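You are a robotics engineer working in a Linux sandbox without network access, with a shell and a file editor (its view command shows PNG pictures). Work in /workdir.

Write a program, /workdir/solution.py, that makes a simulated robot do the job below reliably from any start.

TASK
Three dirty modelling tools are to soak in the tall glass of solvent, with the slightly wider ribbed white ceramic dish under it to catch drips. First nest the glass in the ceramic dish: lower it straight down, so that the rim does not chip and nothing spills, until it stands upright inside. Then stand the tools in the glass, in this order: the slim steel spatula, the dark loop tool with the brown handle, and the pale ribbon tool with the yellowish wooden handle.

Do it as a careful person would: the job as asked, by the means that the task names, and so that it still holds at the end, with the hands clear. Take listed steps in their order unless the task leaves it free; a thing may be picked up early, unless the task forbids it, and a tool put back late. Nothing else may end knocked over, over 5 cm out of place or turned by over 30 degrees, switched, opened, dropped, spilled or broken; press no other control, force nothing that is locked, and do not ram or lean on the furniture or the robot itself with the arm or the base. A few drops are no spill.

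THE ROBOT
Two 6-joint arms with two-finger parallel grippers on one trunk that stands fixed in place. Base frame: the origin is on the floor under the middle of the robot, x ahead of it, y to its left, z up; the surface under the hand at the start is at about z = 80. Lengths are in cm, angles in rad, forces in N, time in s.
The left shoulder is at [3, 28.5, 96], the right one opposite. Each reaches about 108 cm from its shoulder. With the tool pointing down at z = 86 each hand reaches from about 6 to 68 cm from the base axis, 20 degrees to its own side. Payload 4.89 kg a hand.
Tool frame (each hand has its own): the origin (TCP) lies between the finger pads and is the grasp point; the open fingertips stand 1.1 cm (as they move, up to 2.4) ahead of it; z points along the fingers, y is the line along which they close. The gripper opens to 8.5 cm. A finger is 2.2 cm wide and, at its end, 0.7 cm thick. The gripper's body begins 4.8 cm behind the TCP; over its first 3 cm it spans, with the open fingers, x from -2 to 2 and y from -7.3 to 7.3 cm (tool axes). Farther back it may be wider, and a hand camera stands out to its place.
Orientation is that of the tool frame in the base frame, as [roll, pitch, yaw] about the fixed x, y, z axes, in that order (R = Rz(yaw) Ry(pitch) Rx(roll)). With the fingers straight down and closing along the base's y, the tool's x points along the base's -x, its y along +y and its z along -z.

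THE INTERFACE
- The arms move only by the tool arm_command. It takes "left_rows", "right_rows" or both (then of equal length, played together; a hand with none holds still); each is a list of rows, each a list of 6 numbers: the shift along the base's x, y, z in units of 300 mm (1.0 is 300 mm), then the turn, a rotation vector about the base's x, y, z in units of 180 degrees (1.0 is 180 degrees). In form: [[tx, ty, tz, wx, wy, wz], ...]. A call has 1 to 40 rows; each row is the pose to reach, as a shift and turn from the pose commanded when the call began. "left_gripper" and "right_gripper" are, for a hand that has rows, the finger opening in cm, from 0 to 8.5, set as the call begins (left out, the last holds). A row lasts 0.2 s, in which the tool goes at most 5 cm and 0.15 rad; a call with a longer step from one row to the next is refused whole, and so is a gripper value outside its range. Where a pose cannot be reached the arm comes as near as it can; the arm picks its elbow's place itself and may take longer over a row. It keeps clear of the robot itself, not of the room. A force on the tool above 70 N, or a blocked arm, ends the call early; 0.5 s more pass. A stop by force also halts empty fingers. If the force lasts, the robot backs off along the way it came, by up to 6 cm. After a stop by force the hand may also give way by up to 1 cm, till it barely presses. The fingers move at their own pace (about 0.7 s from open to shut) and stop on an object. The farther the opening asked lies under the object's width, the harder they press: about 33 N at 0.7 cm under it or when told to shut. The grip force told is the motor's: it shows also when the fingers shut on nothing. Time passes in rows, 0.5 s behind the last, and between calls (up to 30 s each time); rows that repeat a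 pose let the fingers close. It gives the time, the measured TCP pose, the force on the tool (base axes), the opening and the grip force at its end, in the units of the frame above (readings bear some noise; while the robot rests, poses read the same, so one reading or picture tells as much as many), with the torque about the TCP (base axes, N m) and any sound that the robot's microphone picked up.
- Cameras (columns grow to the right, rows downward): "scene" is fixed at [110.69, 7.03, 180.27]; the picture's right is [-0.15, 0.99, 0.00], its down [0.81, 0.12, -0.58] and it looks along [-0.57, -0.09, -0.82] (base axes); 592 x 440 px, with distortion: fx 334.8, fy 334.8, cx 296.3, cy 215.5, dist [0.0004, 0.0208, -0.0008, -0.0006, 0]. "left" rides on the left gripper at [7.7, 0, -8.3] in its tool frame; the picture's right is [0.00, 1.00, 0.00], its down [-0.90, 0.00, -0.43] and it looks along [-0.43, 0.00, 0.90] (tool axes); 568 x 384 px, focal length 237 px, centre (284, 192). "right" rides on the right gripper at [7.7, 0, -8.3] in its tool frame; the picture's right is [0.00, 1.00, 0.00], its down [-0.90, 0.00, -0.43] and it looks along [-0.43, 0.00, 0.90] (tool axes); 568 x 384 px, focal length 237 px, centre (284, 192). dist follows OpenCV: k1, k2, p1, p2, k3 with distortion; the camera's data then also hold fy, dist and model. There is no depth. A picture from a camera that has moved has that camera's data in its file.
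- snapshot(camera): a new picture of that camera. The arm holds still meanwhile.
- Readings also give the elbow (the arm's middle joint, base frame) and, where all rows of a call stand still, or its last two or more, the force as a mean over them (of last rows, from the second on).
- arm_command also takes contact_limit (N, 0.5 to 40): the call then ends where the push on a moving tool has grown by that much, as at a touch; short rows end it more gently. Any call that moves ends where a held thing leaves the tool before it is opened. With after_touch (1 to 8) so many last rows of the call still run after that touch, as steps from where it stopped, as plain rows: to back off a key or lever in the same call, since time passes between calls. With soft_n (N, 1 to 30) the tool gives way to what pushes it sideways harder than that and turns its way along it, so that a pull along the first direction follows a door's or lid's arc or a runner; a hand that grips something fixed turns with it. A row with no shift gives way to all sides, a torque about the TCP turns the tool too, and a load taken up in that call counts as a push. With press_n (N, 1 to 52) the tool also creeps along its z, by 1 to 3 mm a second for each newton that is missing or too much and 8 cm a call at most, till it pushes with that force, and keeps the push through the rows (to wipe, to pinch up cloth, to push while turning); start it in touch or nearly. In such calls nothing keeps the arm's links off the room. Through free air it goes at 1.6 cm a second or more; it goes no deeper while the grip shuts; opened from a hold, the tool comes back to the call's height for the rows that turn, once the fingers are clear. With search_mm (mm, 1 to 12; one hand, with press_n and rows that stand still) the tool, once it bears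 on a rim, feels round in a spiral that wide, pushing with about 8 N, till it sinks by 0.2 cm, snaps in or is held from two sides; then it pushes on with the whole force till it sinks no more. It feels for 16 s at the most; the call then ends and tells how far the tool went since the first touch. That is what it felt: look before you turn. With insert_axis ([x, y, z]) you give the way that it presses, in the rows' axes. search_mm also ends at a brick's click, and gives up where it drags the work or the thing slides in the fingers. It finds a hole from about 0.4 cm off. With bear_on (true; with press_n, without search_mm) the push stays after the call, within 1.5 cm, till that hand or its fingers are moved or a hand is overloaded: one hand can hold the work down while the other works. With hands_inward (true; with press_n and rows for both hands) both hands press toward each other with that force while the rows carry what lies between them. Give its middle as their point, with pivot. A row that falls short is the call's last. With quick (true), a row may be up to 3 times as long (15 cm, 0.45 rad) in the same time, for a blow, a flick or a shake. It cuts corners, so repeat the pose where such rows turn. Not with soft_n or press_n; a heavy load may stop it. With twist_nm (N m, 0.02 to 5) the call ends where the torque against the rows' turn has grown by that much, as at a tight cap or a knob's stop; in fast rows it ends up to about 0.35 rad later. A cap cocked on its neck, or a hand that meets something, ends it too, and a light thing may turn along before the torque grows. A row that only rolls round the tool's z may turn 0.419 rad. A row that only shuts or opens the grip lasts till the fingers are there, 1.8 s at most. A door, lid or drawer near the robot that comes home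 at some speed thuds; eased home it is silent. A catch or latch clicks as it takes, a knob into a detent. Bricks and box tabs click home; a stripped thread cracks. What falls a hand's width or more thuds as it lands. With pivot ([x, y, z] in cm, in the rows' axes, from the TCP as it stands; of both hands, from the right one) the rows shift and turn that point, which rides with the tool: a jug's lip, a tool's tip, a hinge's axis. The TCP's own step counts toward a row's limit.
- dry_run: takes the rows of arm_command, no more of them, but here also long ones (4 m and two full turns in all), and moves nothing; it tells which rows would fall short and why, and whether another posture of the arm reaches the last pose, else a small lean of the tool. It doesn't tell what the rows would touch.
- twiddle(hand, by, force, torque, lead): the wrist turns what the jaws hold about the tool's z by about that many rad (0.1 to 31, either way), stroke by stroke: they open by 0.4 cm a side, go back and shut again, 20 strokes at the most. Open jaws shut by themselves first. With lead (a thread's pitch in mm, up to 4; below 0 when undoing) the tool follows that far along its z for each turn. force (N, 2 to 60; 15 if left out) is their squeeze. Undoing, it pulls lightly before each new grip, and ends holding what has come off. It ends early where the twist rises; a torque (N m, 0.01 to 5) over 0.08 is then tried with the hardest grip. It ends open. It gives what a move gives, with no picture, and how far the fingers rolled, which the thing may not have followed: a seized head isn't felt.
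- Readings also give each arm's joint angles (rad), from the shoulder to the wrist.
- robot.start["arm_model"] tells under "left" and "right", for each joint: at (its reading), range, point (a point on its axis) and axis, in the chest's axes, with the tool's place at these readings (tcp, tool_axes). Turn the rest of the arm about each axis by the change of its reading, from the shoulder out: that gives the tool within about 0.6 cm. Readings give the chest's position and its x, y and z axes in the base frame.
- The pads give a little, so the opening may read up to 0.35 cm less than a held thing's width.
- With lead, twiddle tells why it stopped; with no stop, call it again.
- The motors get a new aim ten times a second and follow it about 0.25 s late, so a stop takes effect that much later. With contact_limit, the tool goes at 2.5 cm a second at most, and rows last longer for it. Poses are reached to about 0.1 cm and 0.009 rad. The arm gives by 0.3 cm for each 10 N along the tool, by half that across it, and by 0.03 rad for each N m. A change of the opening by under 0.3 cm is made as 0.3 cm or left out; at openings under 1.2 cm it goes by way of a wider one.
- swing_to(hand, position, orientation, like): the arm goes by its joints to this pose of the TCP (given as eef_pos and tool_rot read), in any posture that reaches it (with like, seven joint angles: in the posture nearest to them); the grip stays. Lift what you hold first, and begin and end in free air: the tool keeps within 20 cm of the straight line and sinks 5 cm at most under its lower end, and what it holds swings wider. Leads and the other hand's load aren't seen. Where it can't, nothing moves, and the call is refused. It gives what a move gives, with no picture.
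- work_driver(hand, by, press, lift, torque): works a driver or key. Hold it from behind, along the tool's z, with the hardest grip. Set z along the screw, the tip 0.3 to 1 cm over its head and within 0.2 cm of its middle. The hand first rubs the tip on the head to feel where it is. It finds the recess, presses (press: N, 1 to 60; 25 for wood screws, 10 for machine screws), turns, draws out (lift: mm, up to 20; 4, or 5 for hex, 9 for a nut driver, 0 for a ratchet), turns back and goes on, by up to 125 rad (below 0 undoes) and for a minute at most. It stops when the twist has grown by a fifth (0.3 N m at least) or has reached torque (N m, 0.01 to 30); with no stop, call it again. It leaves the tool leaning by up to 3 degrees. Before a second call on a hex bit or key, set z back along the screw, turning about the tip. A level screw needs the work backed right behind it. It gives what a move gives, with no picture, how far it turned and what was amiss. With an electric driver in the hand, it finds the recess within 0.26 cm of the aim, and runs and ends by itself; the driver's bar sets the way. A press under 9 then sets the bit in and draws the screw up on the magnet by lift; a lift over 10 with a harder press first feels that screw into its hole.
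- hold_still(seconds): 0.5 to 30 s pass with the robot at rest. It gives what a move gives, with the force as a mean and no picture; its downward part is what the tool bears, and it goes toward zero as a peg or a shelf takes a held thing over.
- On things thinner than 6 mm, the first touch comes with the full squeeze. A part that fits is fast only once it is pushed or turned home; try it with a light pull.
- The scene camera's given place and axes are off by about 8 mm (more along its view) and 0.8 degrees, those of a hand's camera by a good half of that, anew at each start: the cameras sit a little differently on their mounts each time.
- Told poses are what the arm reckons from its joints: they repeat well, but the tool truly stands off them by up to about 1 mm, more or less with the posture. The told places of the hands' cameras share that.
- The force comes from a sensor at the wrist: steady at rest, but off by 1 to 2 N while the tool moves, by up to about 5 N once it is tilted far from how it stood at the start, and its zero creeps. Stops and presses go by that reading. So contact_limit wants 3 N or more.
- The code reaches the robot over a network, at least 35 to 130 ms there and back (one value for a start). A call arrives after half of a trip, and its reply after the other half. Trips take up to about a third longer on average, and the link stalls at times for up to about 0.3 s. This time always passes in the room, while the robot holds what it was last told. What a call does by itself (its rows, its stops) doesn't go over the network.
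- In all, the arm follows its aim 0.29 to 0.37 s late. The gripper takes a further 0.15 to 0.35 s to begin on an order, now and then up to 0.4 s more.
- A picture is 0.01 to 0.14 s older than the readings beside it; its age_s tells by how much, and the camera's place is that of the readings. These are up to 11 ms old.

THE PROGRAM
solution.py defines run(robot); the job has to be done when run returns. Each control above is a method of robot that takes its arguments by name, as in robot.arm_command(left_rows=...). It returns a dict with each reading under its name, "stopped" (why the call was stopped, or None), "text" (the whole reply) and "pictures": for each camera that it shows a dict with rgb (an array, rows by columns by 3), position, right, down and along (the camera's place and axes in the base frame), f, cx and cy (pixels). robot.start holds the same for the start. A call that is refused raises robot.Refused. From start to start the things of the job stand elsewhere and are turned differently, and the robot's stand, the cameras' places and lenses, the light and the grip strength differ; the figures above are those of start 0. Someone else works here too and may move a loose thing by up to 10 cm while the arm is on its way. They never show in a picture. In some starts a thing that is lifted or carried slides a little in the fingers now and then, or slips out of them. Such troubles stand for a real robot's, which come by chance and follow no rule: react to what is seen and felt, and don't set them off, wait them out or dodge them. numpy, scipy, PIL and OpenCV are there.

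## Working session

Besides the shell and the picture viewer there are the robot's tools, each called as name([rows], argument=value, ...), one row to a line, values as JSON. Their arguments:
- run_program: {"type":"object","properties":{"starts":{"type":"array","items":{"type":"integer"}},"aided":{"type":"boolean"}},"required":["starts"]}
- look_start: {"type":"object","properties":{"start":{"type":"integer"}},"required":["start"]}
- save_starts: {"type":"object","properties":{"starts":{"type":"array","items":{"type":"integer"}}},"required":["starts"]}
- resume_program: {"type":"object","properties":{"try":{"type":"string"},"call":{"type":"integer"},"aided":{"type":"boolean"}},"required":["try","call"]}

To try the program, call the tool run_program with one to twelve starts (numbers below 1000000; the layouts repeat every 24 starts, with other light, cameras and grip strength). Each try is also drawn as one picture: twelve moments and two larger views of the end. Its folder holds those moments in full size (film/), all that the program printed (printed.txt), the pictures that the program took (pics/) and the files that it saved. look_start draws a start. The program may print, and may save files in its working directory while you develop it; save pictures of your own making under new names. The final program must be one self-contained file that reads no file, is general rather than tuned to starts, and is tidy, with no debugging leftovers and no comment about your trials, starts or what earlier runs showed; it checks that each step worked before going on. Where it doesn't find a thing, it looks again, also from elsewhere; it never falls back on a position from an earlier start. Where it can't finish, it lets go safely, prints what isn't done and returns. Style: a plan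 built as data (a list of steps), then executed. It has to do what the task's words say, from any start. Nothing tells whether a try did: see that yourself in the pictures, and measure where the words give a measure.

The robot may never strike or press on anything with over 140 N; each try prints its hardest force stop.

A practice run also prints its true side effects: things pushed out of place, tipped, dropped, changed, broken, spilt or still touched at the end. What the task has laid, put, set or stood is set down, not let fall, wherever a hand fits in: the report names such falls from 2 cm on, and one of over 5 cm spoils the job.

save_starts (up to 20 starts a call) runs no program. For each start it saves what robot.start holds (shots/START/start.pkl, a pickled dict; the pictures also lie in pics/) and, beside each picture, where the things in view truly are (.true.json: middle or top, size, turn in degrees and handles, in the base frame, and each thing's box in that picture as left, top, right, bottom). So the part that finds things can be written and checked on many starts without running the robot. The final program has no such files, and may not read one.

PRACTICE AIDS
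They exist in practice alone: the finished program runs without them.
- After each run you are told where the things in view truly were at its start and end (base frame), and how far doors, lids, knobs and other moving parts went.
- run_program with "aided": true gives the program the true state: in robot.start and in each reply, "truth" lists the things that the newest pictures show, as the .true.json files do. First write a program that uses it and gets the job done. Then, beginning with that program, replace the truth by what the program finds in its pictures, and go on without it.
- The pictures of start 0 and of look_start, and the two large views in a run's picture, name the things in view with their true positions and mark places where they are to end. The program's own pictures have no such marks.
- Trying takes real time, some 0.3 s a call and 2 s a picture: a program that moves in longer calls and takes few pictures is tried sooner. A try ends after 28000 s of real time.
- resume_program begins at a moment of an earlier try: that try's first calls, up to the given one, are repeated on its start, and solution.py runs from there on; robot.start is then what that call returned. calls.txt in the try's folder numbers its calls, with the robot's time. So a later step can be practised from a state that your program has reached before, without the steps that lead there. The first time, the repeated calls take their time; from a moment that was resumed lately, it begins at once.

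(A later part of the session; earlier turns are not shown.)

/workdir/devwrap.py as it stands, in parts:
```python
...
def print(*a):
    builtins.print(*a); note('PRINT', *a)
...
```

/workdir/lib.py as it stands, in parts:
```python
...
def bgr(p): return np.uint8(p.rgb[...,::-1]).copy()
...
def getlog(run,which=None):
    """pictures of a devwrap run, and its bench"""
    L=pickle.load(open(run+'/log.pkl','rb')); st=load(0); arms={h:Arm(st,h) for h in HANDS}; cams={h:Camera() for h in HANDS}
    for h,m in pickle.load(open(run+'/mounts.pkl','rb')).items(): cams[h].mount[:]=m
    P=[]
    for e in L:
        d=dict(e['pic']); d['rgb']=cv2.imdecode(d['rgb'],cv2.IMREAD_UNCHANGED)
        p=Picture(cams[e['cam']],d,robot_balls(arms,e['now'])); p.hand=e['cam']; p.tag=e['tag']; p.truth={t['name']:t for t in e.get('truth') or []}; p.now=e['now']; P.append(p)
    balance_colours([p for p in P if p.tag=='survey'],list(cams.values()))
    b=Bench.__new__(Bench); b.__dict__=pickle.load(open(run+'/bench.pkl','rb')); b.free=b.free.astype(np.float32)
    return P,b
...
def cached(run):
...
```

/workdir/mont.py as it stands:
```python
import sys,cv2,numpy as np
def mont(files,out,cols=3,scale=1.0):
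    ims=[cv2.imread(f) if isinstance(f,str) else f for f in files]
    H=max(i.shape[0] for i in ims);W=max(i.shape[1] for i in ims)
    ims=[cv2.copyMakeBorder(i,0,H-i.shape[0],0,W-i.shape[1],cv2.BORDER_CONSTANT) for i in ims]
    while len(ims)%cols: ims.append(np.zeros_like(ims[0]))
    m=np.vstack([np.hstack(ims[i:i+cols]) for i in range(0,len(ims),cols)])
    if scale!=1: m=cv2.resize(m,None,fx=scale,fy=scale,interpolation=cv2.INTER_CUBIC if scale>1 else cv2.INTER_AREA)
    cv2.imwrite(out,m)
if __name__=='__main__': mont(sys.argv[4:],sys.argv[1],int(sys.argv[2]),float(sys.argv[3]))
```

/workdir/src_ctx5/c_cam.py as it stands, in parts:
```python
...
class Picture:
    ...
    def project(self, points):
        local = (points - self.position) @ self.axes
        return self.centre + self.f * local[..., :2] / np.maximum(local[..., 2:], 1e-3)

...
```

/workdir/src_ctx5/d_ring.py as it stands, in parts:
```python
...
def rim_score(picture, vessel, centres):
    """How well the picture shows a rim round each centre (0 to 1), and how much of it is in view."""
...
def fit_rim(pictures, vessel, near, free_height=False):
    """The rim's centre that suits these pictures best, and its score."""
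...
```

View /workdir/v/a.png

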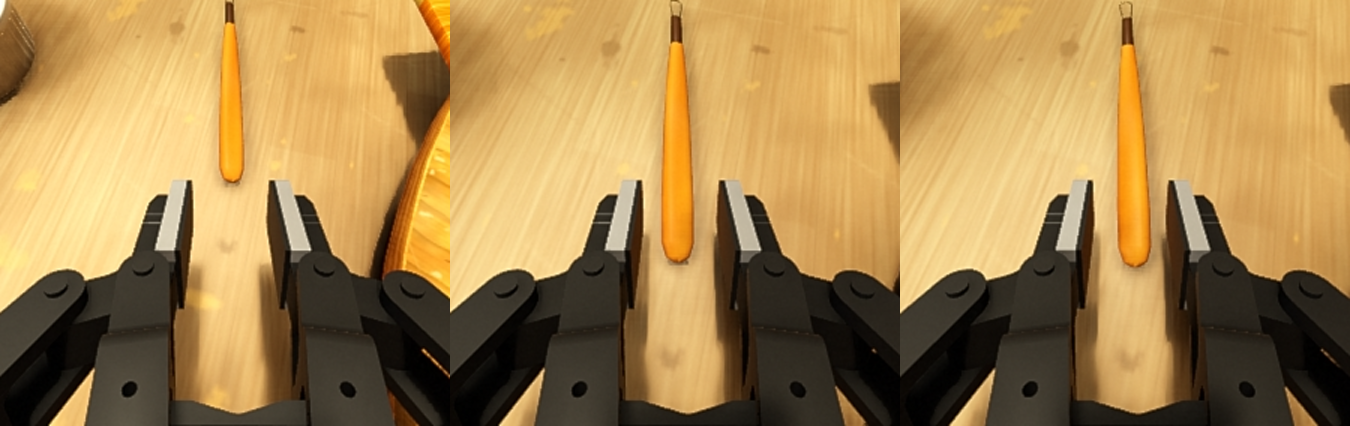

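```bash
cd /workdir && sed -i 's/b.free=b.free.astype(np.float32)/b.free=np.float32(b.free)/' lib.py && cat > t42.py <<'EOF'
from lib import *
P,b=cached('runs/020_start54'); rim=np.array([26.6,7.0,95.7]); row=[]
for i in range(87,92):
    p=P[i]; c,s=fit_rim([p],GLASS,rim); c2,s2=fit_rim([p],GLASS,rim,True); print(i,np.round(rim_score(p,GLASS,rim),2),c,round(s,2),c2,round(s2,2))
    c=p.project(rim); k=p.f/np.linalg.norm(p.position-rim)*6
    M=np.float32([[260/(2*k),0,130-c[0]*260/(2*k)],[0,260/(2*k),130-c[1]*260/(2*k)]])
    im=cv2.warpAffine(bgr(p),M,(260,260),flags=cv2.INTER_CUBIC)
    for q in p.project(rim+GLASS.rim_radius*SPOKES[::4]): cv2.circle(im,tuple(np.int32(M@np.r_[q,1])),1,(0,255,0),-1)
    row.append(im)
cv2.imwrite('v/a.png',np.hstack(row))
print(fit_rim(P[87:92],GLASS,rim,True))
EOF
python t42.py
```

```text
87 [0.09 0.58] [26.43  7.3  95.7 ] 0.55 [26.24  7.54 95.33] 0.58
88 [0.03 0.88] [26.51  7.13 95.7 ] 0.33 [26.64  7.21 95.86] 0.33
89 [0.03 1.  ] [26.92  6.79 95.7 ] 0.73 [26.83  7.04 95.95] 0.76
90 [-0.02  1.  ] [26.84  7.19 95.7 ] 0.52 [26.49  7.17 96.04] 0.58
91 [0.3 1. ] [26.54  7.24 95.7 ] 0.71 [26.49  7.08 95.89] 0.74
(array([26.54,  7.15, 95.86]), 0.38660632134226636)
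```

View /workdir/v/a.png

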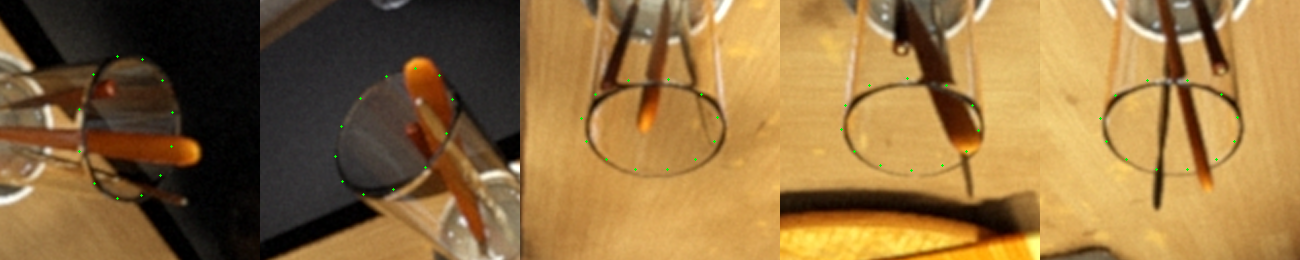

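```bash
cd /workdir; ls; wc -l src/*; cat src/a_head.py src/b_arm.py
```

```text
D.pkl
OV.pkl
collect.py
dev.py
devwrap.py
e1.py
e2.py
ed.py
exp0.py
exp1.py
exp2.py
exp3.py
exp4.py
exp5.py
inglass.pkl
kin.py
lib.py
log.txt
mk.sh
mkcloud.py
mont.py
mounts.pkl
o0.txt
o1.txt
o12.txt
o13.txt
o2.txt
pics
prof.py
runs
shots
solution.py
src
src_ctx3
src_ctx4
src_ctx5
start0
t1.py
t10.py
t11.py
t12.py
t13.py
t14.py
t15.py
t16.py
t17.py
t18.py
t19.py
t2.py
t20.py
t21.py
t22.py
t23.py
t24.py
t25.py
t26.py
t27.py
t28.py
t29.py
t3.py
t30.py
t31.py
t32.py
t33.py
t34.py
t35.py
t36.py
t37.py
t38.py
t39.py
t4.py
t40.py
t41.py
t42.py
t5.py
t6.py
t7.py
t8.py
t9.py
tab.py
v
   75 src/a_head.py
  196 src/b_arm.py
  133 src/c_cam.py
   81 src/d_ring.py
  133 src/e_map.py
  366 src/f_tool.py
  428 src/g_plan.py
  524 src/h_job.py
 1936 total
"""Nest the tall glass in the ribbed dish, then stand three modelling tools in the glass.

Lengths are in cm, angles in rad, all in the robot's base frame unless said otherwise.
"""
import contextlib
import functools
import itertools
from dataclasses import dataclass, replace

import cv2
import numpy as np
from scipy import ndimage, optimize
from scipy.spatial.transform import Rotation, Slerp

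HANDS = ("left", "right")
UP = np.array([0.0, 0.0, 1.0])
TABLE_Z = 80.0


class Failed(Exception):
    """An attempt did not work out; the message says how."""


# ---------------------------------------------------------------- geometry

def unit(v):
    v = np.asarray(v, float)
    return v / np.linalg.norm(v, axis=-1, keepdims=True)


def turn(rotvec):
    return Rotation.from_rotvec(rotvec).as_matrix()


def rotvec(R):
    return Rotation.from_matrix(R).as_rotvec()


def heading(azimuth):
    return np.array([np.cos(azimuth), np.sin(azimuth), 0.0])


def leaning(azimuth, lean=0.0):
    """Hand orientation with the camera toward azimuth and the fingers leaning that way too."""
    z = heading(azimuth) * np.sin(lean) - UP * np.cos(lean)
    x = heading(azimuth) * np.cos(lean) + UP * np.sin(lean)
    return np.column_stack([x, np.cross(z, x), z])


def aimed(z, toward):
    """Orientations with the third axis along z and the first as near as can be to toward."""
    z = unit(z)
    x = unit(toward - z * np.sum(toward * z, axis=-1, keepdims=True))
    return np.stack([x, np.cross(z, x), np.broadcast_to(z, x.shape)], axis=-1)


def other(hand):
    return HANDS[1 - HANDS.index(hand)]


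def level_grid(low, high, cell, z=0.0):
    x, y = np.meshgrid(np.arange(low[0], high[0], cell), np.arange(low[1], high[1], cell), indexing="ij")
    return np.stack([x, y, np.full_like(x, z)], axis=-1)


def climb(score, start, steps, rounds=4):
    """Coarse-to-fine search for the best of a score that takes a batch of vectors."""
    best = np.array(start, float)
    offsets = np.array(list(itertools.product(*[(0, -1, 1, -2, 2) if s else (0,) for s in steps]))) * steps
    for _ in range(rounds):
        best = best + offsets[np.argmax(score(best + offsets))]
        offsets = offsets / 2
    return best


# ---------------------------------------------------------------- the robot's body

TIP_Z = 2.4          # how far the nearly shut fingertips stand ahead of the TCP
PAD_HALF = 1.1       # half a finger's width
FULL_OPEN = 8.5


def chain(a, b, radius, count):
    """Balls (x, y, z, radius) in a row from a to b."""
    return np.column_stack([np.linspace(a, b, count), np.full(count, radius)])


def fingertip_z(opening):
    return TIP_Z - 1.3 * (opening / FULL_OPEN) ** 2.6


def finger_balls(opening):
    """The two fingers' last links as balls in the tool frame."""
    tip = fingertip_z(opening)
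    return np.vstack([chain([x, side * (opening / 2 + 0.6), tip - 0.6],
                            [x, side * (opening / 2 + 0.6), tip - 3.6], 0.65, 4)
                      for side in (-1, 1) for x in (-0.5, 0.5)])


def gripper_balls(opening):
    """Knuckles, body, camera and cable box as balls in the tool frame."""
    tip = fingertip_z(opening)
    parts = [chain([0, 0, -7], [0, 0, -9], 2.6, 2), chain([0, 0, -12], [0, 0, -21], 4.0, 5),
             chain([4.5, 0, -12], [8.1, 0, -9.9], 1.9, 3),
             chain([-4.2, -0.7, -9.6], [-4.2, 0.7, -9.6], 1.5, 2),
             chain([-4.2, -0.7, -11.2], [-4.2, 0.7, -11.2], 1.5, 2)]
    for side in (-1, 1):
        root = [0, side * (opening / 2 + 1.0), tip - 4.9]
        knee = [0, side * (opening / 2 + 2.4), tip - 5.0]
        elbow = [0, side * (5.5 + 0.11 * opening), -6.6 - 0.25 * opening]
        parts += [chain(knee, elbow, 1.3, 4), chain(root, [0, side * 1.5, -7.5], 1.6, 3),
                  chain(elbow, [0, side * 3.0, -8.8], 1.5, 2)]
    return np.vstack(parts)


def hand_balls(opening, margin=0.0):
    return padded(np.vstack([finger_balls(opening), gripper_balls(opening)]), margin)


def padded(balls, margin):
    return balls + [0, 0, 0, margin]


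TRUNK = np.vstack([chain([-12.3, 0, 80], [-12.3, 0, 150], 7.5, 12), [[-6, 0, 158, 11]],      # the post and its head
                   chain([6, -42, 84], [6, -42, 98], 7.0, 2), chain([6, 42, 84], [6, 42, 98], 7.0, 2)])


class Arm:
    """Kinematics of one arm, kept to the elbow-up posture and away from singular ones."""

    JOINTS = [0, 1, 3, 4, 5, 6]

    def __init__(self, start, hand):
        model = start["arm_model"][hand]
        chest, axes = np.array(start["chest position"]), np.array(start["chest axes"])
        self.rest = np.array(model["at"])[self.JOINTS]
        self.points = np.array(model["point"])[self.JOINTS] @ axes + chest
        self.axes = unit(np.array(model["axis"])[self.JOINTS] @ axes)
        self.tcp = np.array(model["tcp"]) @ axes + chest
        self.tool = Rotation.from_matrix((np.array(model["tool_axes"]) @ axes).T).as_matrix()
        self.low, self.high = (np.array(model["range"])[self.JOINTS] + [0.06, -0.06]).T
        self.low[[2, 4]], self.high[4] = (0.3, 0.35), np.pi - 0.35
        self.cross = [np.cross(np.eye(3), axis) for axis in self.axes]
        _, shoulder, elbow, wrist1, wrist2, flange = self.points
        inward = unit(wrist2 - wrist1)
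        wrist3 = flange - 10.0 * self.tool[:, 2]
        self.links = {
            1: chain(shoulder + inward, elbow + 14.0 * inward, np.r_[7.0, np.full(7, 6.0), 7.0], 9),
            2: np.vstack([chain(elbow, wrist1, 5.0, 8), chain(elbow, elbow + 13.0 * inward, 6.5, 3)]),
            3: chain(wrist1 - 1.5 * inward, wrist2, 5.2, 4),
            4: np.vstack([chain(wrist2 - 0.15 * (wrist3 - wrist2), wrist3, 5.2, 3),
                          chain(wrist3 - 1.5 * self.tool[:, 2], flange - 4.0 * self.tool[:, 2], 4.8, 3)])}

    def frames(self, q):
        """Each link's turn and shift from its rest place, for joint angles q (n by 6)."""
        R, t, frames = np.eye(3)[None], np.zeros((1, 3)), []
        for angle, K, point in zip((np.atleast_2d(q) - self.rest).T, self.cross, self.points):
            joint = np.eye(3) + np.sin(angle)[:, None, None] * K + (1 - np.cos(angle))[:, None, None] * (K @ K)
            t = t + (R @ (point - joint @ point)[..., None])[..., 0]
            R = R @ joint
            frames.append((R, t))
        return frames

    def poses(self, q):
        R, t = self.frames(q)[-1]
        return R @ self.tcp + t, R @ self.tool

    def balls(self, q, on_hand):
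        """Centres (n by m by 3) and radii of the links' balls, then of those that ride on the hand."""
        frames = self.frames(q)
        riding = np.column_stack([on_hand[:, :3] @ self.tool.T + self.tcp, on_hand[:, 3]])
        parts = [*self.links.items(), (5, riding)]
        centres = [b[:, :3] @ frames[i][0].transpose(0, 2, 1) + frames[i][1][:, None] for i, b in parts]
        return np.concatenate(centres, axis=1), np.concatenate([b[:, 3] for _, b in parts])

    def solve(self, p, R, seed=None):
        """Joint angles for a batch of hand poses, and which of them are within reach."""
        p, R = np.atleast_2d(p), np.reshape(R, (-1, 3, 3))
        q = np.tile(self.rest if seed is None else seed, (len(p), 1))
        for _ in range(40):
            frames = self.frames(q)
            at = frames[-1][0] @ self.tcp + frames[-1][1]
            error = np.hstack([p - at, 30 * rotvec(R @ (frames[-1][0] @ self.tool).transpose(0, 2, 1))])
            miss = np.linalg.norm(error, axis=1)
            if miss.max() < 0.01:
                break
            J = np.stack([np.hstack([np.cross(F @ axis, at - F @ point - t), 30 * F @ axis])
                          for (F, t), axis, point in zip(frames, self.axes, self.points)], axis=2)
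            step = np.linalg.solve(J.transpose(0, 2, 1) @ J + np.eye(6), J.transpose(0, 2, 1) @ error[..., None])[..., 0]
            q += step * (0.35 / np.maximum(0.35, np.abs(step).max(axis=1, keepdims=True)))
            q[:, :5] = np.clip(q[:, :5], self.low[:5], self.high[:5])
        q[:, 5] = (q[:, 5] + np.pi) % (2 * np.pi) - np.pi
        return q, (miss < 0.05) & (q[:, 5] > self.low[5]) & (q[:, 5] < self.high[5])


def straight(a, b, spacing=0.5):
    """Hand poses along the straight way from pose a to pose b."""
    w = rotvec(b[1] @ a[1].T)
    count = 2 + int(max(np.linalg.norm(b[0] - a[0]), 30 * np.linalg.norm(w)) / spacing)
    share = np.linspace(0, 1, count)[:, None]
    return a[0] + share * (b[0] - a[0]), turn(share * w) @ a[1]


def joint_line(corners, spacing=0.02):
    return np.vstack([np.linspace(a, b, 2 + int(np.abs(b - a).max() / spacing))
                      for a, b in zip(corners, corners[1:])])


class Body:
    """Moves the real arms and keeps their newest readings."""

    def __init__(self, robot):
        self.robot = robot
        self.now = robot.start
        self.arms = {hand: Arm(robot.start, hand) for hand in HANDS}

    def pose(self, hand):
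        return (np.array(self.now[f"{hand}_eef_pos"]),
                Rotation.from_euler("xyz", self.now[f"{hand}_tool_rot"]).as_matrix())

    def joints(self, hand):
        return np.array(self.now[f"{hand}_joint angles"])[Arm.JOINTS]

    def opening(self, hand):
        return self.now[f"{hand}_grip_width"]

    def command(self, hand, rows, **options):
        try:
            self.now = self.robot.arm_command(**{f"{hand}_rows": np.asarray(rows).tolist()}, **options)
        except self.robot.Refused as refusal:
            raise Failed(f"the {hand} arm refused a move: {refusal}") from None
        return self.now["stopped"]

    def follow(self, hand, path, step=4.0, ease=True, **options):
        """Play dense hand poses at up to step cm a row; tell why the arm stopped early, if it did."""
        p, R = path
        turns = np.linalg.norm(rotvec(R[1:] @ R[:-1].transpose(0, 2, 1)), axis=1)
        cost = np.r_[0, np.cumsum(np.maximum(np.linalg.norm(np.diff(p, axis=0), axis=1), 33 * turns) + 1e-9)]
        rows = max(1, int(np.ceil(cost[-1] / step)))
        paces = np.ones(rows)
        if ease:
            paces = np.r_[0.3, 0.7, paces[2:], 0.7, 0.3]
        marks = np.cumsum(paces) / paces.sum() * cost[-1]
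        spots = np.column_stack([np.interp(marks, cost, p[:, k]) for k in range(3)])
        attitudes = Slerp(cost, Rotation.from_matrix(R))(np.minimum(marks, cost[-1])).as_matrix()
        while len(spots):
            p0, R0 = self.pose(hand)
            turned = rotvec(attitudes[:40] @ R0.T)
            count = max(1, int(np.sum(np.cumsum(np.linalg.norm(turned, axis=1) > 2.8) == 0)))
            stopped = self.command(hand, np.hstack([(spots[:count] - p0) / 30, turned[:count] / np.pi]), **options)
            if stopped:
                return stopped
            p1, R1 = self.pose(hand)
            if np.linalg.norm(p1 - spots[count - 1]) + 15 * np.linalg.norm(rotvec(R1 @ attitudes[count - 1].T)) > 1.5:
                return "the arm fell short of its aim"
            spots, attitudes = spots[count:], attitudes[count:]
        return None

    def move(self, hand, p, R=None, step=4.0, **options):
        here = self.pose(hand)
        return self.follow(hand, straight(here, (np.asarray(p, float), here[1] if R is None else R)), step, **options)

    def feel(self, hand, p, R=None, step=0.2, force=3.5):
        """Creep toward a pose; tell whether something was touched on the way."""
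        return self.move(hand, p, R, step, ease=False, contact_limit=force) is not None

    def grip(self, hand, opening):
        self.command(hand, np.zeros((7, 6)), **{f"{hand}_gripper": float(opening)})
        return self.opening(hand)
```

```bash
cd /workdir; cat src/h_job.py
```

```text
# ---------------------------------------------------------------- the job

# Passes of a hand over the bench: from, to, pictures, the camera's side (degrees), the fingers' slant in x and y.
SURVEY = {
    "right": (((66, -10, 125), (54, -10, 125), 3, 50, (0.9, 0.5)),
              ((82, -22, 125), (58, -22, 125), 4, 70, (0.6, 1.0)),
              ((66, -42, 119), (56, -42, 119), 2, 125, (0.25, -0.1)),
              ((40, -28, 118), (32, -42, 118), 2, 180, (0, 0)),
              ((33, -20, 118), (40, -6, 118), 2, 180, (0, 0))),
    "left": (((32, 40, 118), (40, 28, 118), 2, 180, (0, 0)),
             ((33, 18, 118), (40, 6, 118), 2, 180, (0, 0)),
             ((58, 4, 124), (58, 22, 124), 3, -50, (0.9, -0.3)),
             ((70, 24, 122), (84, 24, 122), 3, -60, (0.55, -0.6)),
             ((88, 32, 125), (66, 32, 125), 4, -75, (0.4, -1.0)),
             ((66, 44, 119), (52, 44, 119), 3, 235, (0.25, 0.1)))}
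PARKING = {"left": (38.0, 50.0, 120.0), "right": (38.0, -50.0, 120.0)}
WORK_AREA = (20.0, -50.0), (116.0, 60.0)
GLASS_WIDTHS, GLASS_SQUEEZE = (5.7, 6.7), 5.2


def ring(centre, radius):
    return centre + radius * SPOKES[::12]


def slanting(side, elevation):
    """A dislike for view directions that are not from this side and height, and for those that cast a shadow."""
    wish = unit(side * [1, 1, 0]) * np.cos(elevation) + UP * np.sin(elevation)
    return lambda directions: (2.5 * np.linalg.norm(directions - wish, axis=1) + 4 * np.abs(directions[:, 2] - wish[2])
                               + 25 * np.maximum(directions[:, 2] - 0.9, 0))


def afresh(dislike, target, earlier):
    """A dislike for view directions that also shuns those of earlier pictures."""
    taken = [unit(picture.position - target) for picture in earlier]
    return lambda directions: dislike(directions) + sum(
        8 * np.maximum(0.6 - np.linalg.norm(directions - direction, axis=1), 0) for direction in taken)


class Job:
    """The steps of the job, and what they learn along the way."""

    def __init__(self, robot):
        self.robot, self.body = robot, Body(robot)
        self.room = Room(self.body)
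        self.cameras = {hand: Camera() for hand in HANDS}
        self.parked = {hand: self.body.arms[hand].solve(np.array(PARKING[hand]), leaning(np.pi))[0][0] for hand in HANDS}
        self.surveyed = []        # the survey's pictures
        self.cloud = None         # the surface points that they show
        self.last_seen = {}       # tool: its rod where it lay when last seen, or where it left the hand
        self.missed = []          # hand poses at which a grasp came to nothing

    # ---- moving and looking

    def check(self, stopped):
        if stopped:
            raise Failed(stopped)

    def go(self, hand, goal, load=None, low=False):
        """Take a hand to a posture by a clear way; a load (a rod in the hand's frame) may be kept low."""
        on_hand = hand_balls(self.body.opening(hand), 2.0)
        if self.room.bench is None:
            path = self.body.arms[hand].poses(joint_line([self.body.joints(hand), goal]))
        elif load is None:
            path = self.room.route(hand, goal, on_hand)
        else:
            on_hand = np.vstack([on_hand, padded(load.balls(), 2.2)])
            path = self.room.route(hand, goal, on_hand, load.middle if low else None)
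        self.check(self.body.follow(hand, path, 4.0 if load is None else 2.5))

    def go_to_pose(self, hand, pose, load=None, low=False):
        q, reached = self.body.arms[hand].solve(*pose)
        if not reached[0]:
            raise Failed(f"the {hand} arm cannot reach {np.round(pose[0])}")
        self.go(hand, q[0], load, low)

    def park(self, hand):
        if travel(self.body.joints(hand), self.parked[hand]) > 2:
            self.go(hand, self.parked[hand])
        if self.body.opening(hand) < FULL_OPEN - 0.5:
            self.body.grip(hand, FULL_OPEN)

    def look(self, hand):
        balls = [np.column_stack([centres[0], radii]) for centres, radii in (
            self.body.arms[h].balls(self.body.joints(h), hand_balls(self.body.opening(h))) for h in HANDS)]
        return Picture(self.cameras[hand], self.robot.snapshot(camera=hand)["pictures"][hand], np.vstack(balls))

    def best_view(self, hand, points, distances, dislike, other_postures):
        """The cost and posture of the best view of the points; dislike rates the directions toward the camera."""
        views = [(np.inf, None)]
        for distance in distances:
            q, directions = self.room.viewpoints(hand, points, distance, other_postures)
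            costs = dislike(directions) + strain(q) / 3 + travel(q, self.body.joints(hand)) / 120 + distance / 8
            views += zip(costs + self.room.crowding(hand, q, other_postures), q)
        return min(views, key=lambda view: view[0])

    def watch(self, hand, points, distances, dislike, other_postures=None):
        """Bring a hand's camera to where it sees the points while the other arm goes through these postures."""
        postures = np.vstack([self.body.joints(other(hand)), *([] if other_postures is None else other_postures)])
        _, posture = self.best_view(hand, points, distances, dislike, postures)
        if posture is None:
            raise Failed(f"the {hand} camera finds no clear view")
        self.go(hand, posture)

    def photograph(self, points, distances, dislike, earlier=()):
        """A picture of the points, by whichever hand suits, from another side than the earlier ones."""
        dislike = afresh(dislike, np.mean(points, axis=0), earlier)
        views = {hand: self.best_view(hand, points, distances, dislike, self.parked[other(hand)]) for hand in HANDS}
        hand = min(HANDS, key=lambda h: views[h][0])
        if views[hand][1] is None:
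            raise Failed(f"no camera can get a view of {np.round(np.mean(points, axis=0))}")
        self.park(other(hand))
        if self.body.opening(hand) < FULL_OPEN - 0.5:
            self.park(hand)
        self.go(hand, views[hand][1])
        return self.look(hand)

    def look_round(self, points, distances, sides, elevation=1.0):
        """Pictures of the points from each of these sides, as far as they can be had."""
        pictures = []
        for side in sides:
            with contextlib.suppress(Failed):
                pictures.append(self.photograph(points, distances, slanting(side, elevation), pictures))
        return pictures

    def against_table(self, rim):
        """A dislike for directions that do not show a rim at a slant with the bare table behind it."""
        def dislike(directions):
            behind = ring(rim, 4.5) - (directions * (rim[2] - TABLE_Z) / directions[:, 2:])[:, None]
            bare = self.room.bench.covers(behind) & (self.room.bench.height(behind) < TABLE_Z + 0.3)
            return 5 * np.abs(directions[:, 2] - 0.85) + 4 * (1 - bare.mean(axis=1))
        return dislike

    # ---- surveying

    def survey_pictures(self):
        pictures, shift = [], self.room.random.uniform(-1.5, 1.5, 3) * [1, 1, 0]
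        self.park("left")
        for hand, passes in SURVEY.items():
            for first, last, count, side, slant in passes:
                for p in np.linspace(first, last, count) + shift:
                    self.go_to_pose(hand, (p, aimed([*slant, -1], heading(np.radians(side)))))
                    pictures.append(self.look(hand))
            self.park(hand)
        return pictures

    def survey(self):
        """Calibrate the cameras, find the glass and the dish, and map the bench."""
        pictures = self.survey_pictures()
        calibrate(pictures, list(self.cameras.values()))
        balance_colours(pictures, list(self.cameras.values()))
        for vessel in GLASS, DISH:
            rim = find_rim(pictures, vessel, TABLE_Z + vessel.height)
            if rim is None:
                raise Failed(f"the {vessel.name} is nowhere to be seen")
            self.room.rims[vessel] = rim
        self.surveyed, self.cloud = pictures, surface_points(pictures)
        self.map_bench()

    def map_bench(self):
        """Map the bench without the glass and the dish, whose places are kept apart."""
        for rim in self.room.rims.values():
            self.cloud = self.cloud[np.linalg.norm(self.cloud[:, :2] - rim[:2], axis=1) > DISH.radius + 2.5]
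        self.room.bench = Bench(self.cloud)

    # ---- the glass and the dish

    def sight(self, vessel, pictures, reach=13.0):
        """Take the vessel's place from these pictures, if they show it near where it was."""
        known = self.room.rims[vessel]
        rim = find_rim(pictures, vessel, known[2], known, (reach, reach))
        if rim is not None:
            self.room.rims[vessel] = rim
            return True
        rim, score = fit_rim(pictures, vessel, known)
        return score > 0.7 * RIM_SEEN and np.linalg.norm(rim - known) < 0.4

    def locate(self, vessel):
        """Look for a vessel from one side after another, in ever wider bounds."""
        pictures = []
        for reach in 13.0, 13.0, 20.0, 35.0, 50.0:
            known = self.room.rims[vessel]
            pictures.append(self.photograph(ring(known, 5), (22 + reach / 2,), self.against_table(known), pictures))
            if self.sight(vessel, pictures, reach):
                return
        raise Failed(f"the {vessel.name} is nowhere to be seen")

    def confirm(self, vessel, watcher, tolerance):
        """Make sure by the watching hand's camera that the vessel still stands about where it did."""
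        known, pictures = self.room.rims[vessel], [self.look(watcher)]
        while not self.sight(vessel, pictures):
            if len(pictures) == 3:
                raise Failed(f"the {vessel.name} is not where it was")
            self.watch(watcher, ring(known, 5), (28, 36), afresh(self.against_table(known), known, pictures))
            pictures.append(self.look(watcher))
        if np.linalg.norm(self.room.rims[vessel] - known) > tolerance:
            raise Failed(f"the {vessel.name} has been moved")
        return pictures

    def nest_glass(self):
        rims = self.room.rims
        self.locate(DISH)
        self.locate(GLASS)
        self.map_bench()
        if np.linalg.norm((rims[GLASS] - rims[DISH])[:2]) > DISH.radius - GLASS.radius:
            self.move_glass(*self.plan_glass())
        self.check_nested(self.look_into_glass())

    def plan_glass(self):
        """The best way for the glass that the other hand can watch, with that hand's postures at pick and dish."""
        glass, dish = self.room.rims[GLASS], self.room.rims[DISH]
        lifted = dish + UP * (GLASS.height + 1)
        for plan in glass_plans(self.room, self.parked, self.missed):
            watcher = other(plan.hand)
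            at_glass, at_dish = (self.body.arms[plan.hand].solve(*map(np.array, zip(*poses)))[0]
                                 for poses in plan.way(glass, dish))
            _, dish_view = self.best_view(watcher, np.vstack([ring(dish, 5), ring(lifted, 3.5)]), (28, 34, 42),
                                          self.against_table(lifted), np.vstack([at_glass, at_dish]))
            if dish_view is not None:
                _, glass_view = self.best_view(watcher, ring(glass, 5), (26, 32, 40), self.against_table(glass),
                                               joint_line([self.parked[plan.hand], *at_glass[:2]], 0.3))
                if glass_view is not None:
                    return plan, glass_view, dish_view
        raise Failed("found no way to carry the glass to the dish")

    def move_glass(self, plan, glass_view, dish_view):
        self.missed.append(plan.at(self.room.rims[GLASS], plan.pick))
        self.park(plan.hand)
        self.go(other(plan.hand), glass_view)
        self.take_glass(plan)
        try:
            self.go(other(plan.hand), dish_view)
            self.carry_glass(plan)
        except Failed:
            self.set_down_glass(plan, centred=False)
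            raise
        self.set_down_glass(plan, centred=True)

    def take_glass(self, plan):
        """Slide the open hand round the glass, looking again at each stage, and grip it."""
        hand, watcher, rims = plan.hand, other(plan.hand), self.room.rims
        start = plan.clear_of(rims[GLASS], plan.pick)
        self.go_to_pose(hand, start)
        try:
            for share, tolerance in (0.7, 1.5), (0.0, 0.8):
                self.confirm(GLASS, watcher, tolerance)
                p, R = plan.at(rims[GLASS], plan.pick)
                if self.body.feel(hand, p + share * (plan.clear_of(p, R)[0] - p), R, step=0.45):
                    raise Failed("the hand met something on its way round the glass")
            self.confirm(GLASS, watcher, 0.8)
            if not GLASS_WIDTHS[0] < self.body.grip(hand, GLASS_SQUEEZE) < GLASS_WIDTHS[1]:
                raise Failed("the fingers did not close on the glass")
        except Failed:
            self.body.grip(hand, FULL_OPEN)
            self.body.move(hand, *start, step=1.5)
            raise

    def carry_glass(self, plan):
        """Bring the held glass low over the table to the dish, then over its rim until it hangs over the middle."""
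        hand, watcher, rims = plan.hand, other(plan.hand), self.room.rims
        self.confirm(DISH, watcher, 2.0)
        way = [plan.at(rims[GLASS], plan.pick, CARRY_HEIGHT), plan.beside(rims[GLASS], rims[DISH], CARRY_HEIGHT)]
        self.check(self.body.follow(hand, through([self.body.pose(hand), *way]), 1.2))
        foot = OVER_DISH + self.glass_slide(plan, self.confirm(DISH, watcher, 1.0))
        dish = rims[DISH]
        way = [plan.beside(rims[GLASS], dish, foot), plan.at(dish, plan.place, foot)]
        self.check(self.body.follow(hand, through([self.body.pose(hand), *way]), 1.0))
        if self.sight(DISH, [self.look(watcher)]) and np.linalg.norm(rims[DISH] - dish) > 0.7:
            raise Failed("the dish has been moved")

    def glass_slide(self, plan, pictures):
        """How far the held glass has slid down in the fingers."""
        pictures = pictures + [self.look(plan.hand)]
        rim = self.body.pose(plan.hand)[0] + UP * (GLASS.height - plan.height)
        score, slid = max((fit_rim(pictures, GLASS, rim - UP * slid)[1], slid) for slid in np.arange(-0.1, 1.5, 0.25))
        if score < 0.6 * RIM_SEEN:
            raise Failed("the glass does not hang upright in the hand")
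        return slid

    def set_down_glass(self, plan, centred):
        """Lower the glass straight down, into the dish or else beside it; let go and draw the hand back."""
        hand, rims = plan.hand, self.room.rims
        p, R = self.body.pose(hand)
        foot = p[2] - TABLE_Z - plan.height
        places = [(p, R)] * bool(centred or foot < DISH.height) + [plan.beside(rims[GLASS], rims[DISH], foot)]
        for place in places:
            if self.body.opening(hand) < GLASS_WIDTHS[0]:
                break
            self.body.follow(hand, through([self.body.pose(hand), (p, R), place]), 1.0)
            self.body.feel(hand, *plan.at(*place, -0.5), step=0.2)
            if self.body.pose(hand)[0][2] - TABLE_Z - plan.height < DISH.height - 0.5:
                break
        self.body.grip(hand, FULL_OPEN)
        p, R = self.body.pose(hand)
        in_dish = np.linalg.norm((p - rims[DISH])[:2]) < DISH.radius
        rims[GLASS] = np.r_[p[:2], TABLE_Z + GLASS.height + DISH.floor * in_dish]
        self.body.move(hand, *plan.clear_of(p, R, p[2] - TABLE_Z - plan.height), step=1.0)

    def look_into_glass(self):
        rim = self.room.rims[GLASS]
        sides = np.roll(SPOKES, self.room.random.integers(len(SPOKES)), axis=0)[::10]
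        pictures = self.look_round(np.vstack([ring(rim, 3.5), rim - UP * 12]), (24, 30), sides, 0.75)
        if len(pictures) < 2 or not (self.sight(GLASS, pictures) and self.sight(DISH, pictures)):
            raise Failed("the glass and the dish are not to be seen where they were")
        return pictures

    def check_nested(self, pictures):
        rims = self.room.rims
        rim, _ = fit_rim(pictures, GLASS, rims[GLASS], True)
        if np.linalg.norm((rim - rims[DISH])[:2]) > 1.4 or abs(rim[2] - TABLE_Z - DISH.floor - GLASS.height) > 0.7:
            raise Failed("the glass does not stand upright in the dish")

    # ---- finding a tool

    def examine(self, guess):
        """Look closely at a likely place from three sides, and fit the tool to what is there or near by."""
        tool, side = guess.tool, np.cross(UP, guess.axis)
        points = guess.at(np.array([0, 0.5, 1]) * tool.length) + UP * 0.5
        pictures = self.look_round(points, (21, 26, 32), (side, -guess.axis, -side))
        if len(pictures) < 2:
            return replace(guess, score=0.0)
        rods = [guess, *distinct(spotted(pictures, self.room.bench, tool, guess.middle, 13.0), 3)]
        return max((refined(pictures, rod) for rod in rods), key=self.merit)

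    def merit(self, rod):
        """How sure a match is; 1 is sure enough. It counts for more where the survey showed nothing like it."""
        nearest = sorted(self.surveyed, key=lambda picture: np.linalg.norm(picture.position - rod.middle))
        showing = [picture for picture in nearest if picture.sample(picture.grey, rod.at(np.arange(12)))[1].all()
                   and self.room.bench.in_sight(picture.position, rod.middle[None] + UP).all()][:4]
        before = fit_rod(showing, rod, np.cross(UP, rod.axis), 4.0, (0, 0.1, 0, 0, 0)).score if showing else rod.score
        return (rod.score + 0.8 * max(0.0, 0.7 * rod.score - before)) / rod.tool.sure

    def guesses(self, tool):
        """Likely places of a tool: where it was last and round there, then by the survey, then by a new one."""
        def overview(pictures, count):
            view = top_view(pictures, bench, *WORK_AREA)
            return [laid_on(bench, rod) for rod in lying_candidates(*view, tool, count, True)]

        bench = self.room.bench
        if tool not in self.last_seen:
            self.last_seen[tool] = overview(self.surveyed, 1)[0]
        last = laid_on(bench, self.last_seen[tool])
        yield last
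        pictures = self.look_round(ring(last.middle + UP * 3, 4), (34, 42), SPOKES[::16])
        rods = distinct(spotted(pictures, bench, tool, last.middle, 24.0), 8)
        yield from sorted(rods, key=self.merit, reverse=True)[:3]
        yield from overview(self.surveyed, 3)
        yield from sorted(overview(self.survey_pictures(), 12), key=self.merit, reverse=True)[:4]

    def find_tool(self, tool):
        for guess in self.guesses(tool):
            rod = self.examine(guess)
            merit = self.merit(rod)
            if merit > 0.75 and (merit < 1 or np.linalg.norm(rod.middle - guess.middle) > 4):
                rod = self.examine(rod)
            if self.merit(rod) >= 1:
                self.last_seen[tool] = rod
                return rod
        raise Failed(f"the {tool.name} is nowhere to be seen")

    # ---- standing a tool in the glass

    def stand_tool(self, tool):
        if self.left_at_glass(tool) and self.stands(tool):
            return
        self.bring(plan_grasp(self.room, self.find_tool(tool), self.parked, self.missed))
        if not self.stands(tool):
            raise Failed(f"the {tool.name} is not to be seen in the glass")

    def left_at_glass(self, tool):
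        return tool in self.last_seen and np.linalg.norm((self.last_seen[tool].middle - self.room.rims[GLASS])[:2]) < 8

    def stands(self, tool):
        """Whether the tool is seen in the nested glass along with the earlier ones; their places are kept."""
        pictures = self.look_into_glass()
        self.check_nested(pictures)
        rim = self.room.rims[GLASS]
        rods = standing_in(pictures, rim, [*self.room.standing, tool])
        if any(rod.score < rod.tool.standing_sure * (1 if rod.tool is tool else 0.7) for rod in rods.values()):
            return False
        self.room.standing = {tool: replace(rod, butt=rod.butt - rim) for tool, rod in rods.items()}
        return True

    def bring(self, grasp):
        """Take a tool from where it lies into the glass; if that cannot be done, lay it on the table."""
        hand, tool = grasp.hand, grasp.rod.tool
        self.park(other(hand))
        held = self.pick_up(grasp)
        try:
            self.check(self.body.follow(hand, through(grasp.lift(*self.body.pose(hand))), 1.0))
            if grasp.makeshift:
                raise Failed(f"the {tool.name} has to be laid out for a better grip")
            self.carry_tool(hand, held)
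            self.insert(hand, held)
        except Failed:
            self.last_seen[tool] = held.carried(*self.body.pose(hand))
            if self.holds(hand, tool):
                self.lay_down(hand, held)
            raise

    def holds(self, hand, tool):
        return tool.widths[0] < self.body.opening(hand) < tool.widths[1]

    def pick_up(self, grasp):
        """Close in on a lying tool, looking again at each stage; give the tool as the hand then holds it."""
        hand, tool, seen = grasp.hand, grasp.rod.tool, grasp.rod.score
        self.go_to_pose(hand, grasp.approach[0])
        self.body.grip(hand, grasp.opening)
        try:
            for stage in 1, 2:
                rod = fit_rod([self.look(hand)], grasp.rod, np.cross(UP, grasp.rod.axis), grasp.grip,
                              (0.15, 0.15, 0, 0.02, 0))
                if rod.score < 0.45 * seen and not grasp.makeshift:
                    raise Failed(f"the {tool.name} is no longer where it was")
                if rod.score > 0.6 * seen:
                    grasp = replace(grasp, rod=rod)
                if self.body.feel(hand, *grasp.approach[stage], step=0.45) and stage == 1:
                    raise Failed(f"the hand met something on its way to the {tool.name}")
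            self.body.feel(hand, grasp.pose[0] - UP * 1.2, step=0.12)
            self.body.grip(hand, 0.0)
            if not self.holds(hand, tool):
                raise Failed(f"the fingers did not close on the {tool.name}")
        except Failed:
            self.missed.append(grasp.pose)
            self.body.grip(hand, grasp.opening)
            self.body.follow(hand, through([self.body.pose(hand), *grasp.approach[1::-1]]), 1.5)
            raise
        return grasp.held(*self.body.pose(hand))

    def carry_tool(self, hand, held):
        """Bring the tool low to the table by the glass, then raise it over the glass in the other hand's view."""
        watcher, room = other(hand), self.room
        plan = plan_insertion(room, hand, held, self.parked[watcher])
        postures = self.body.arms[hand].solve(plan.p + np.outer([0, plan.hover], UP), [plan.R] * 2)[0]
        if halt := plan_laying(room, hand, held, self.parked, postures[1]):
            self.go_to_pose(hand, halt, held, low=True)
        rim, side = room.rims[GLASS], plan.R[:, 1]
        backdrop = self.against_table(rim + UP * 8)
        with contextlib.suppress(Failed):
            self.watch(watcher, np.vstack([ring(rim, 3), rim + UP * 14]), (24, 29, 36),
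                       lambda directions: backdrop(directions) - 3 * np.abs(directions @ side),
                       np.vstack([postures, joint_line([self.body.joints(hand), postures[1]], 0.4)]))
        self.sight(GLASS, [self.look(watcher)])
        self.hover(hand, held)

    def hover(self, hand, held, blocked=()):
        """Take the held tool to the top of its way into the glass; the other arm makes room if need be."""
        try:
            plan = plan_insertion(self.room, hand, held, None, blocked)
        except Failed:
            self.park(other(hand))
            plan = plan_insertion(self.room, hand, held, None, blocked)
        self.go_to_pose(hand, plan.pose(plan.hover), held)
        return plan

    def insert(self, hand, held):
        """Lower the held tool into the glass until it stands on the floor, and let it go."""
        watcher, tool, blocked = other(hand), held.tool, []
        for _ in range(4):
            pictures = [self.look(hand), self.look(watcher)]
            if not self.holds(hand, tool):
                raise Failed(f"the {tool.name} has slipped out of the hand")
            held = in_fingers(pictures, held, (PAD_CORNER - held.butt) @ held.axis, *self.body.pose(hand))
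            if not self.sight(GLASS, pictures):
                self.confirm(GLASS, watcher, np.inf)
            plan = self.hover(hand, held, blocked)
            lowest = max(plan.least, -1.2)
            if not self.body.feel(hand, *plan.pose(max(lowest, 0) + 1.5), step=0.45):
                self.body.feel(hand, *plan.pose(lowest), step=0.12)
            self.last_seen[tool] = held.carried(*self.body.pose(hand))
            done = not self.holds(hand, tool) or self.body.pose(hand)[0][2] - plan.p[2] < max(lowest + 0.5, 1.7)
            if done:
                self.body.grip(hand, tool.release)
            self.check(self.body.move(hand, *plan.pose(plan.hover), step=1.0))
            if done:
                return
            blocked.append(self.last_seen[tool].tip)
        raise Failed(f"the {tool.name} does not go down into the glass")

    def lay_down(self, hand, held):
        """Put a held tool down on the bare table, or else on whatever is under it, and let it go."""
        with contextlib.suppress(Failed):
            self.park(other(hand))
            if place := plan_laying(self.room, hand, held, self.parked):
                self.go_to_pose(hand, place, held, low=True)
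        if self.holds(hand, held.tool):
            self.body.feel(hand, np.r_[self.body.pose(hand)[0][:2], TABLE_Z], step=0.25)
        self.last_seen[held.tool] = held.carried(*self.body.pose(hand))
        self.body.grip(hand, TOOL_OPENING)
        self.body.move(hand, self.body.pose(hand)[0] + UP * 6, step=1.5)

    # ---- finishing

    def withdraw(self):
        for hand in HANDS:
            self.park(hand)


PLAN = [
    ("survey the bench", Job.survey, (), 2),
    ("nest the glass in the dish", Job.nest_glass, (), 5),
    ("stand the steel spatula in the glass", Job.stand_tool, (SPATULA,), 6),
    ("stand the dark loop tool in the glass", Job.stand_tool, (LOOP_TOOL,), 6),
    ("stand the pale ribbon tool in the glass", Job.stand_tool, (RIBBON_TOOL,), 6),
    ("take the hands clear", Job.withdraw, (), 2),
]


def run(robot):
    job = Job(robot)
    for index, (aim, step, arguments, attempts) in enumerate(PLAN):
        for _ in range(attempts):
            try:
                step(job, *arguments)
                break
            except Failed as trouble:
                print(f"Trying to {aim}: {trouble}.")
        else:
            with contextlib.suppress(Failed):
                job.withdraw()
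            print("Not done: " + "; ".join(entry[0] for entry in PLAN[index:]) + ".")
            return
    print("Done: the glass stands in the dish with the three tools in it.")
```

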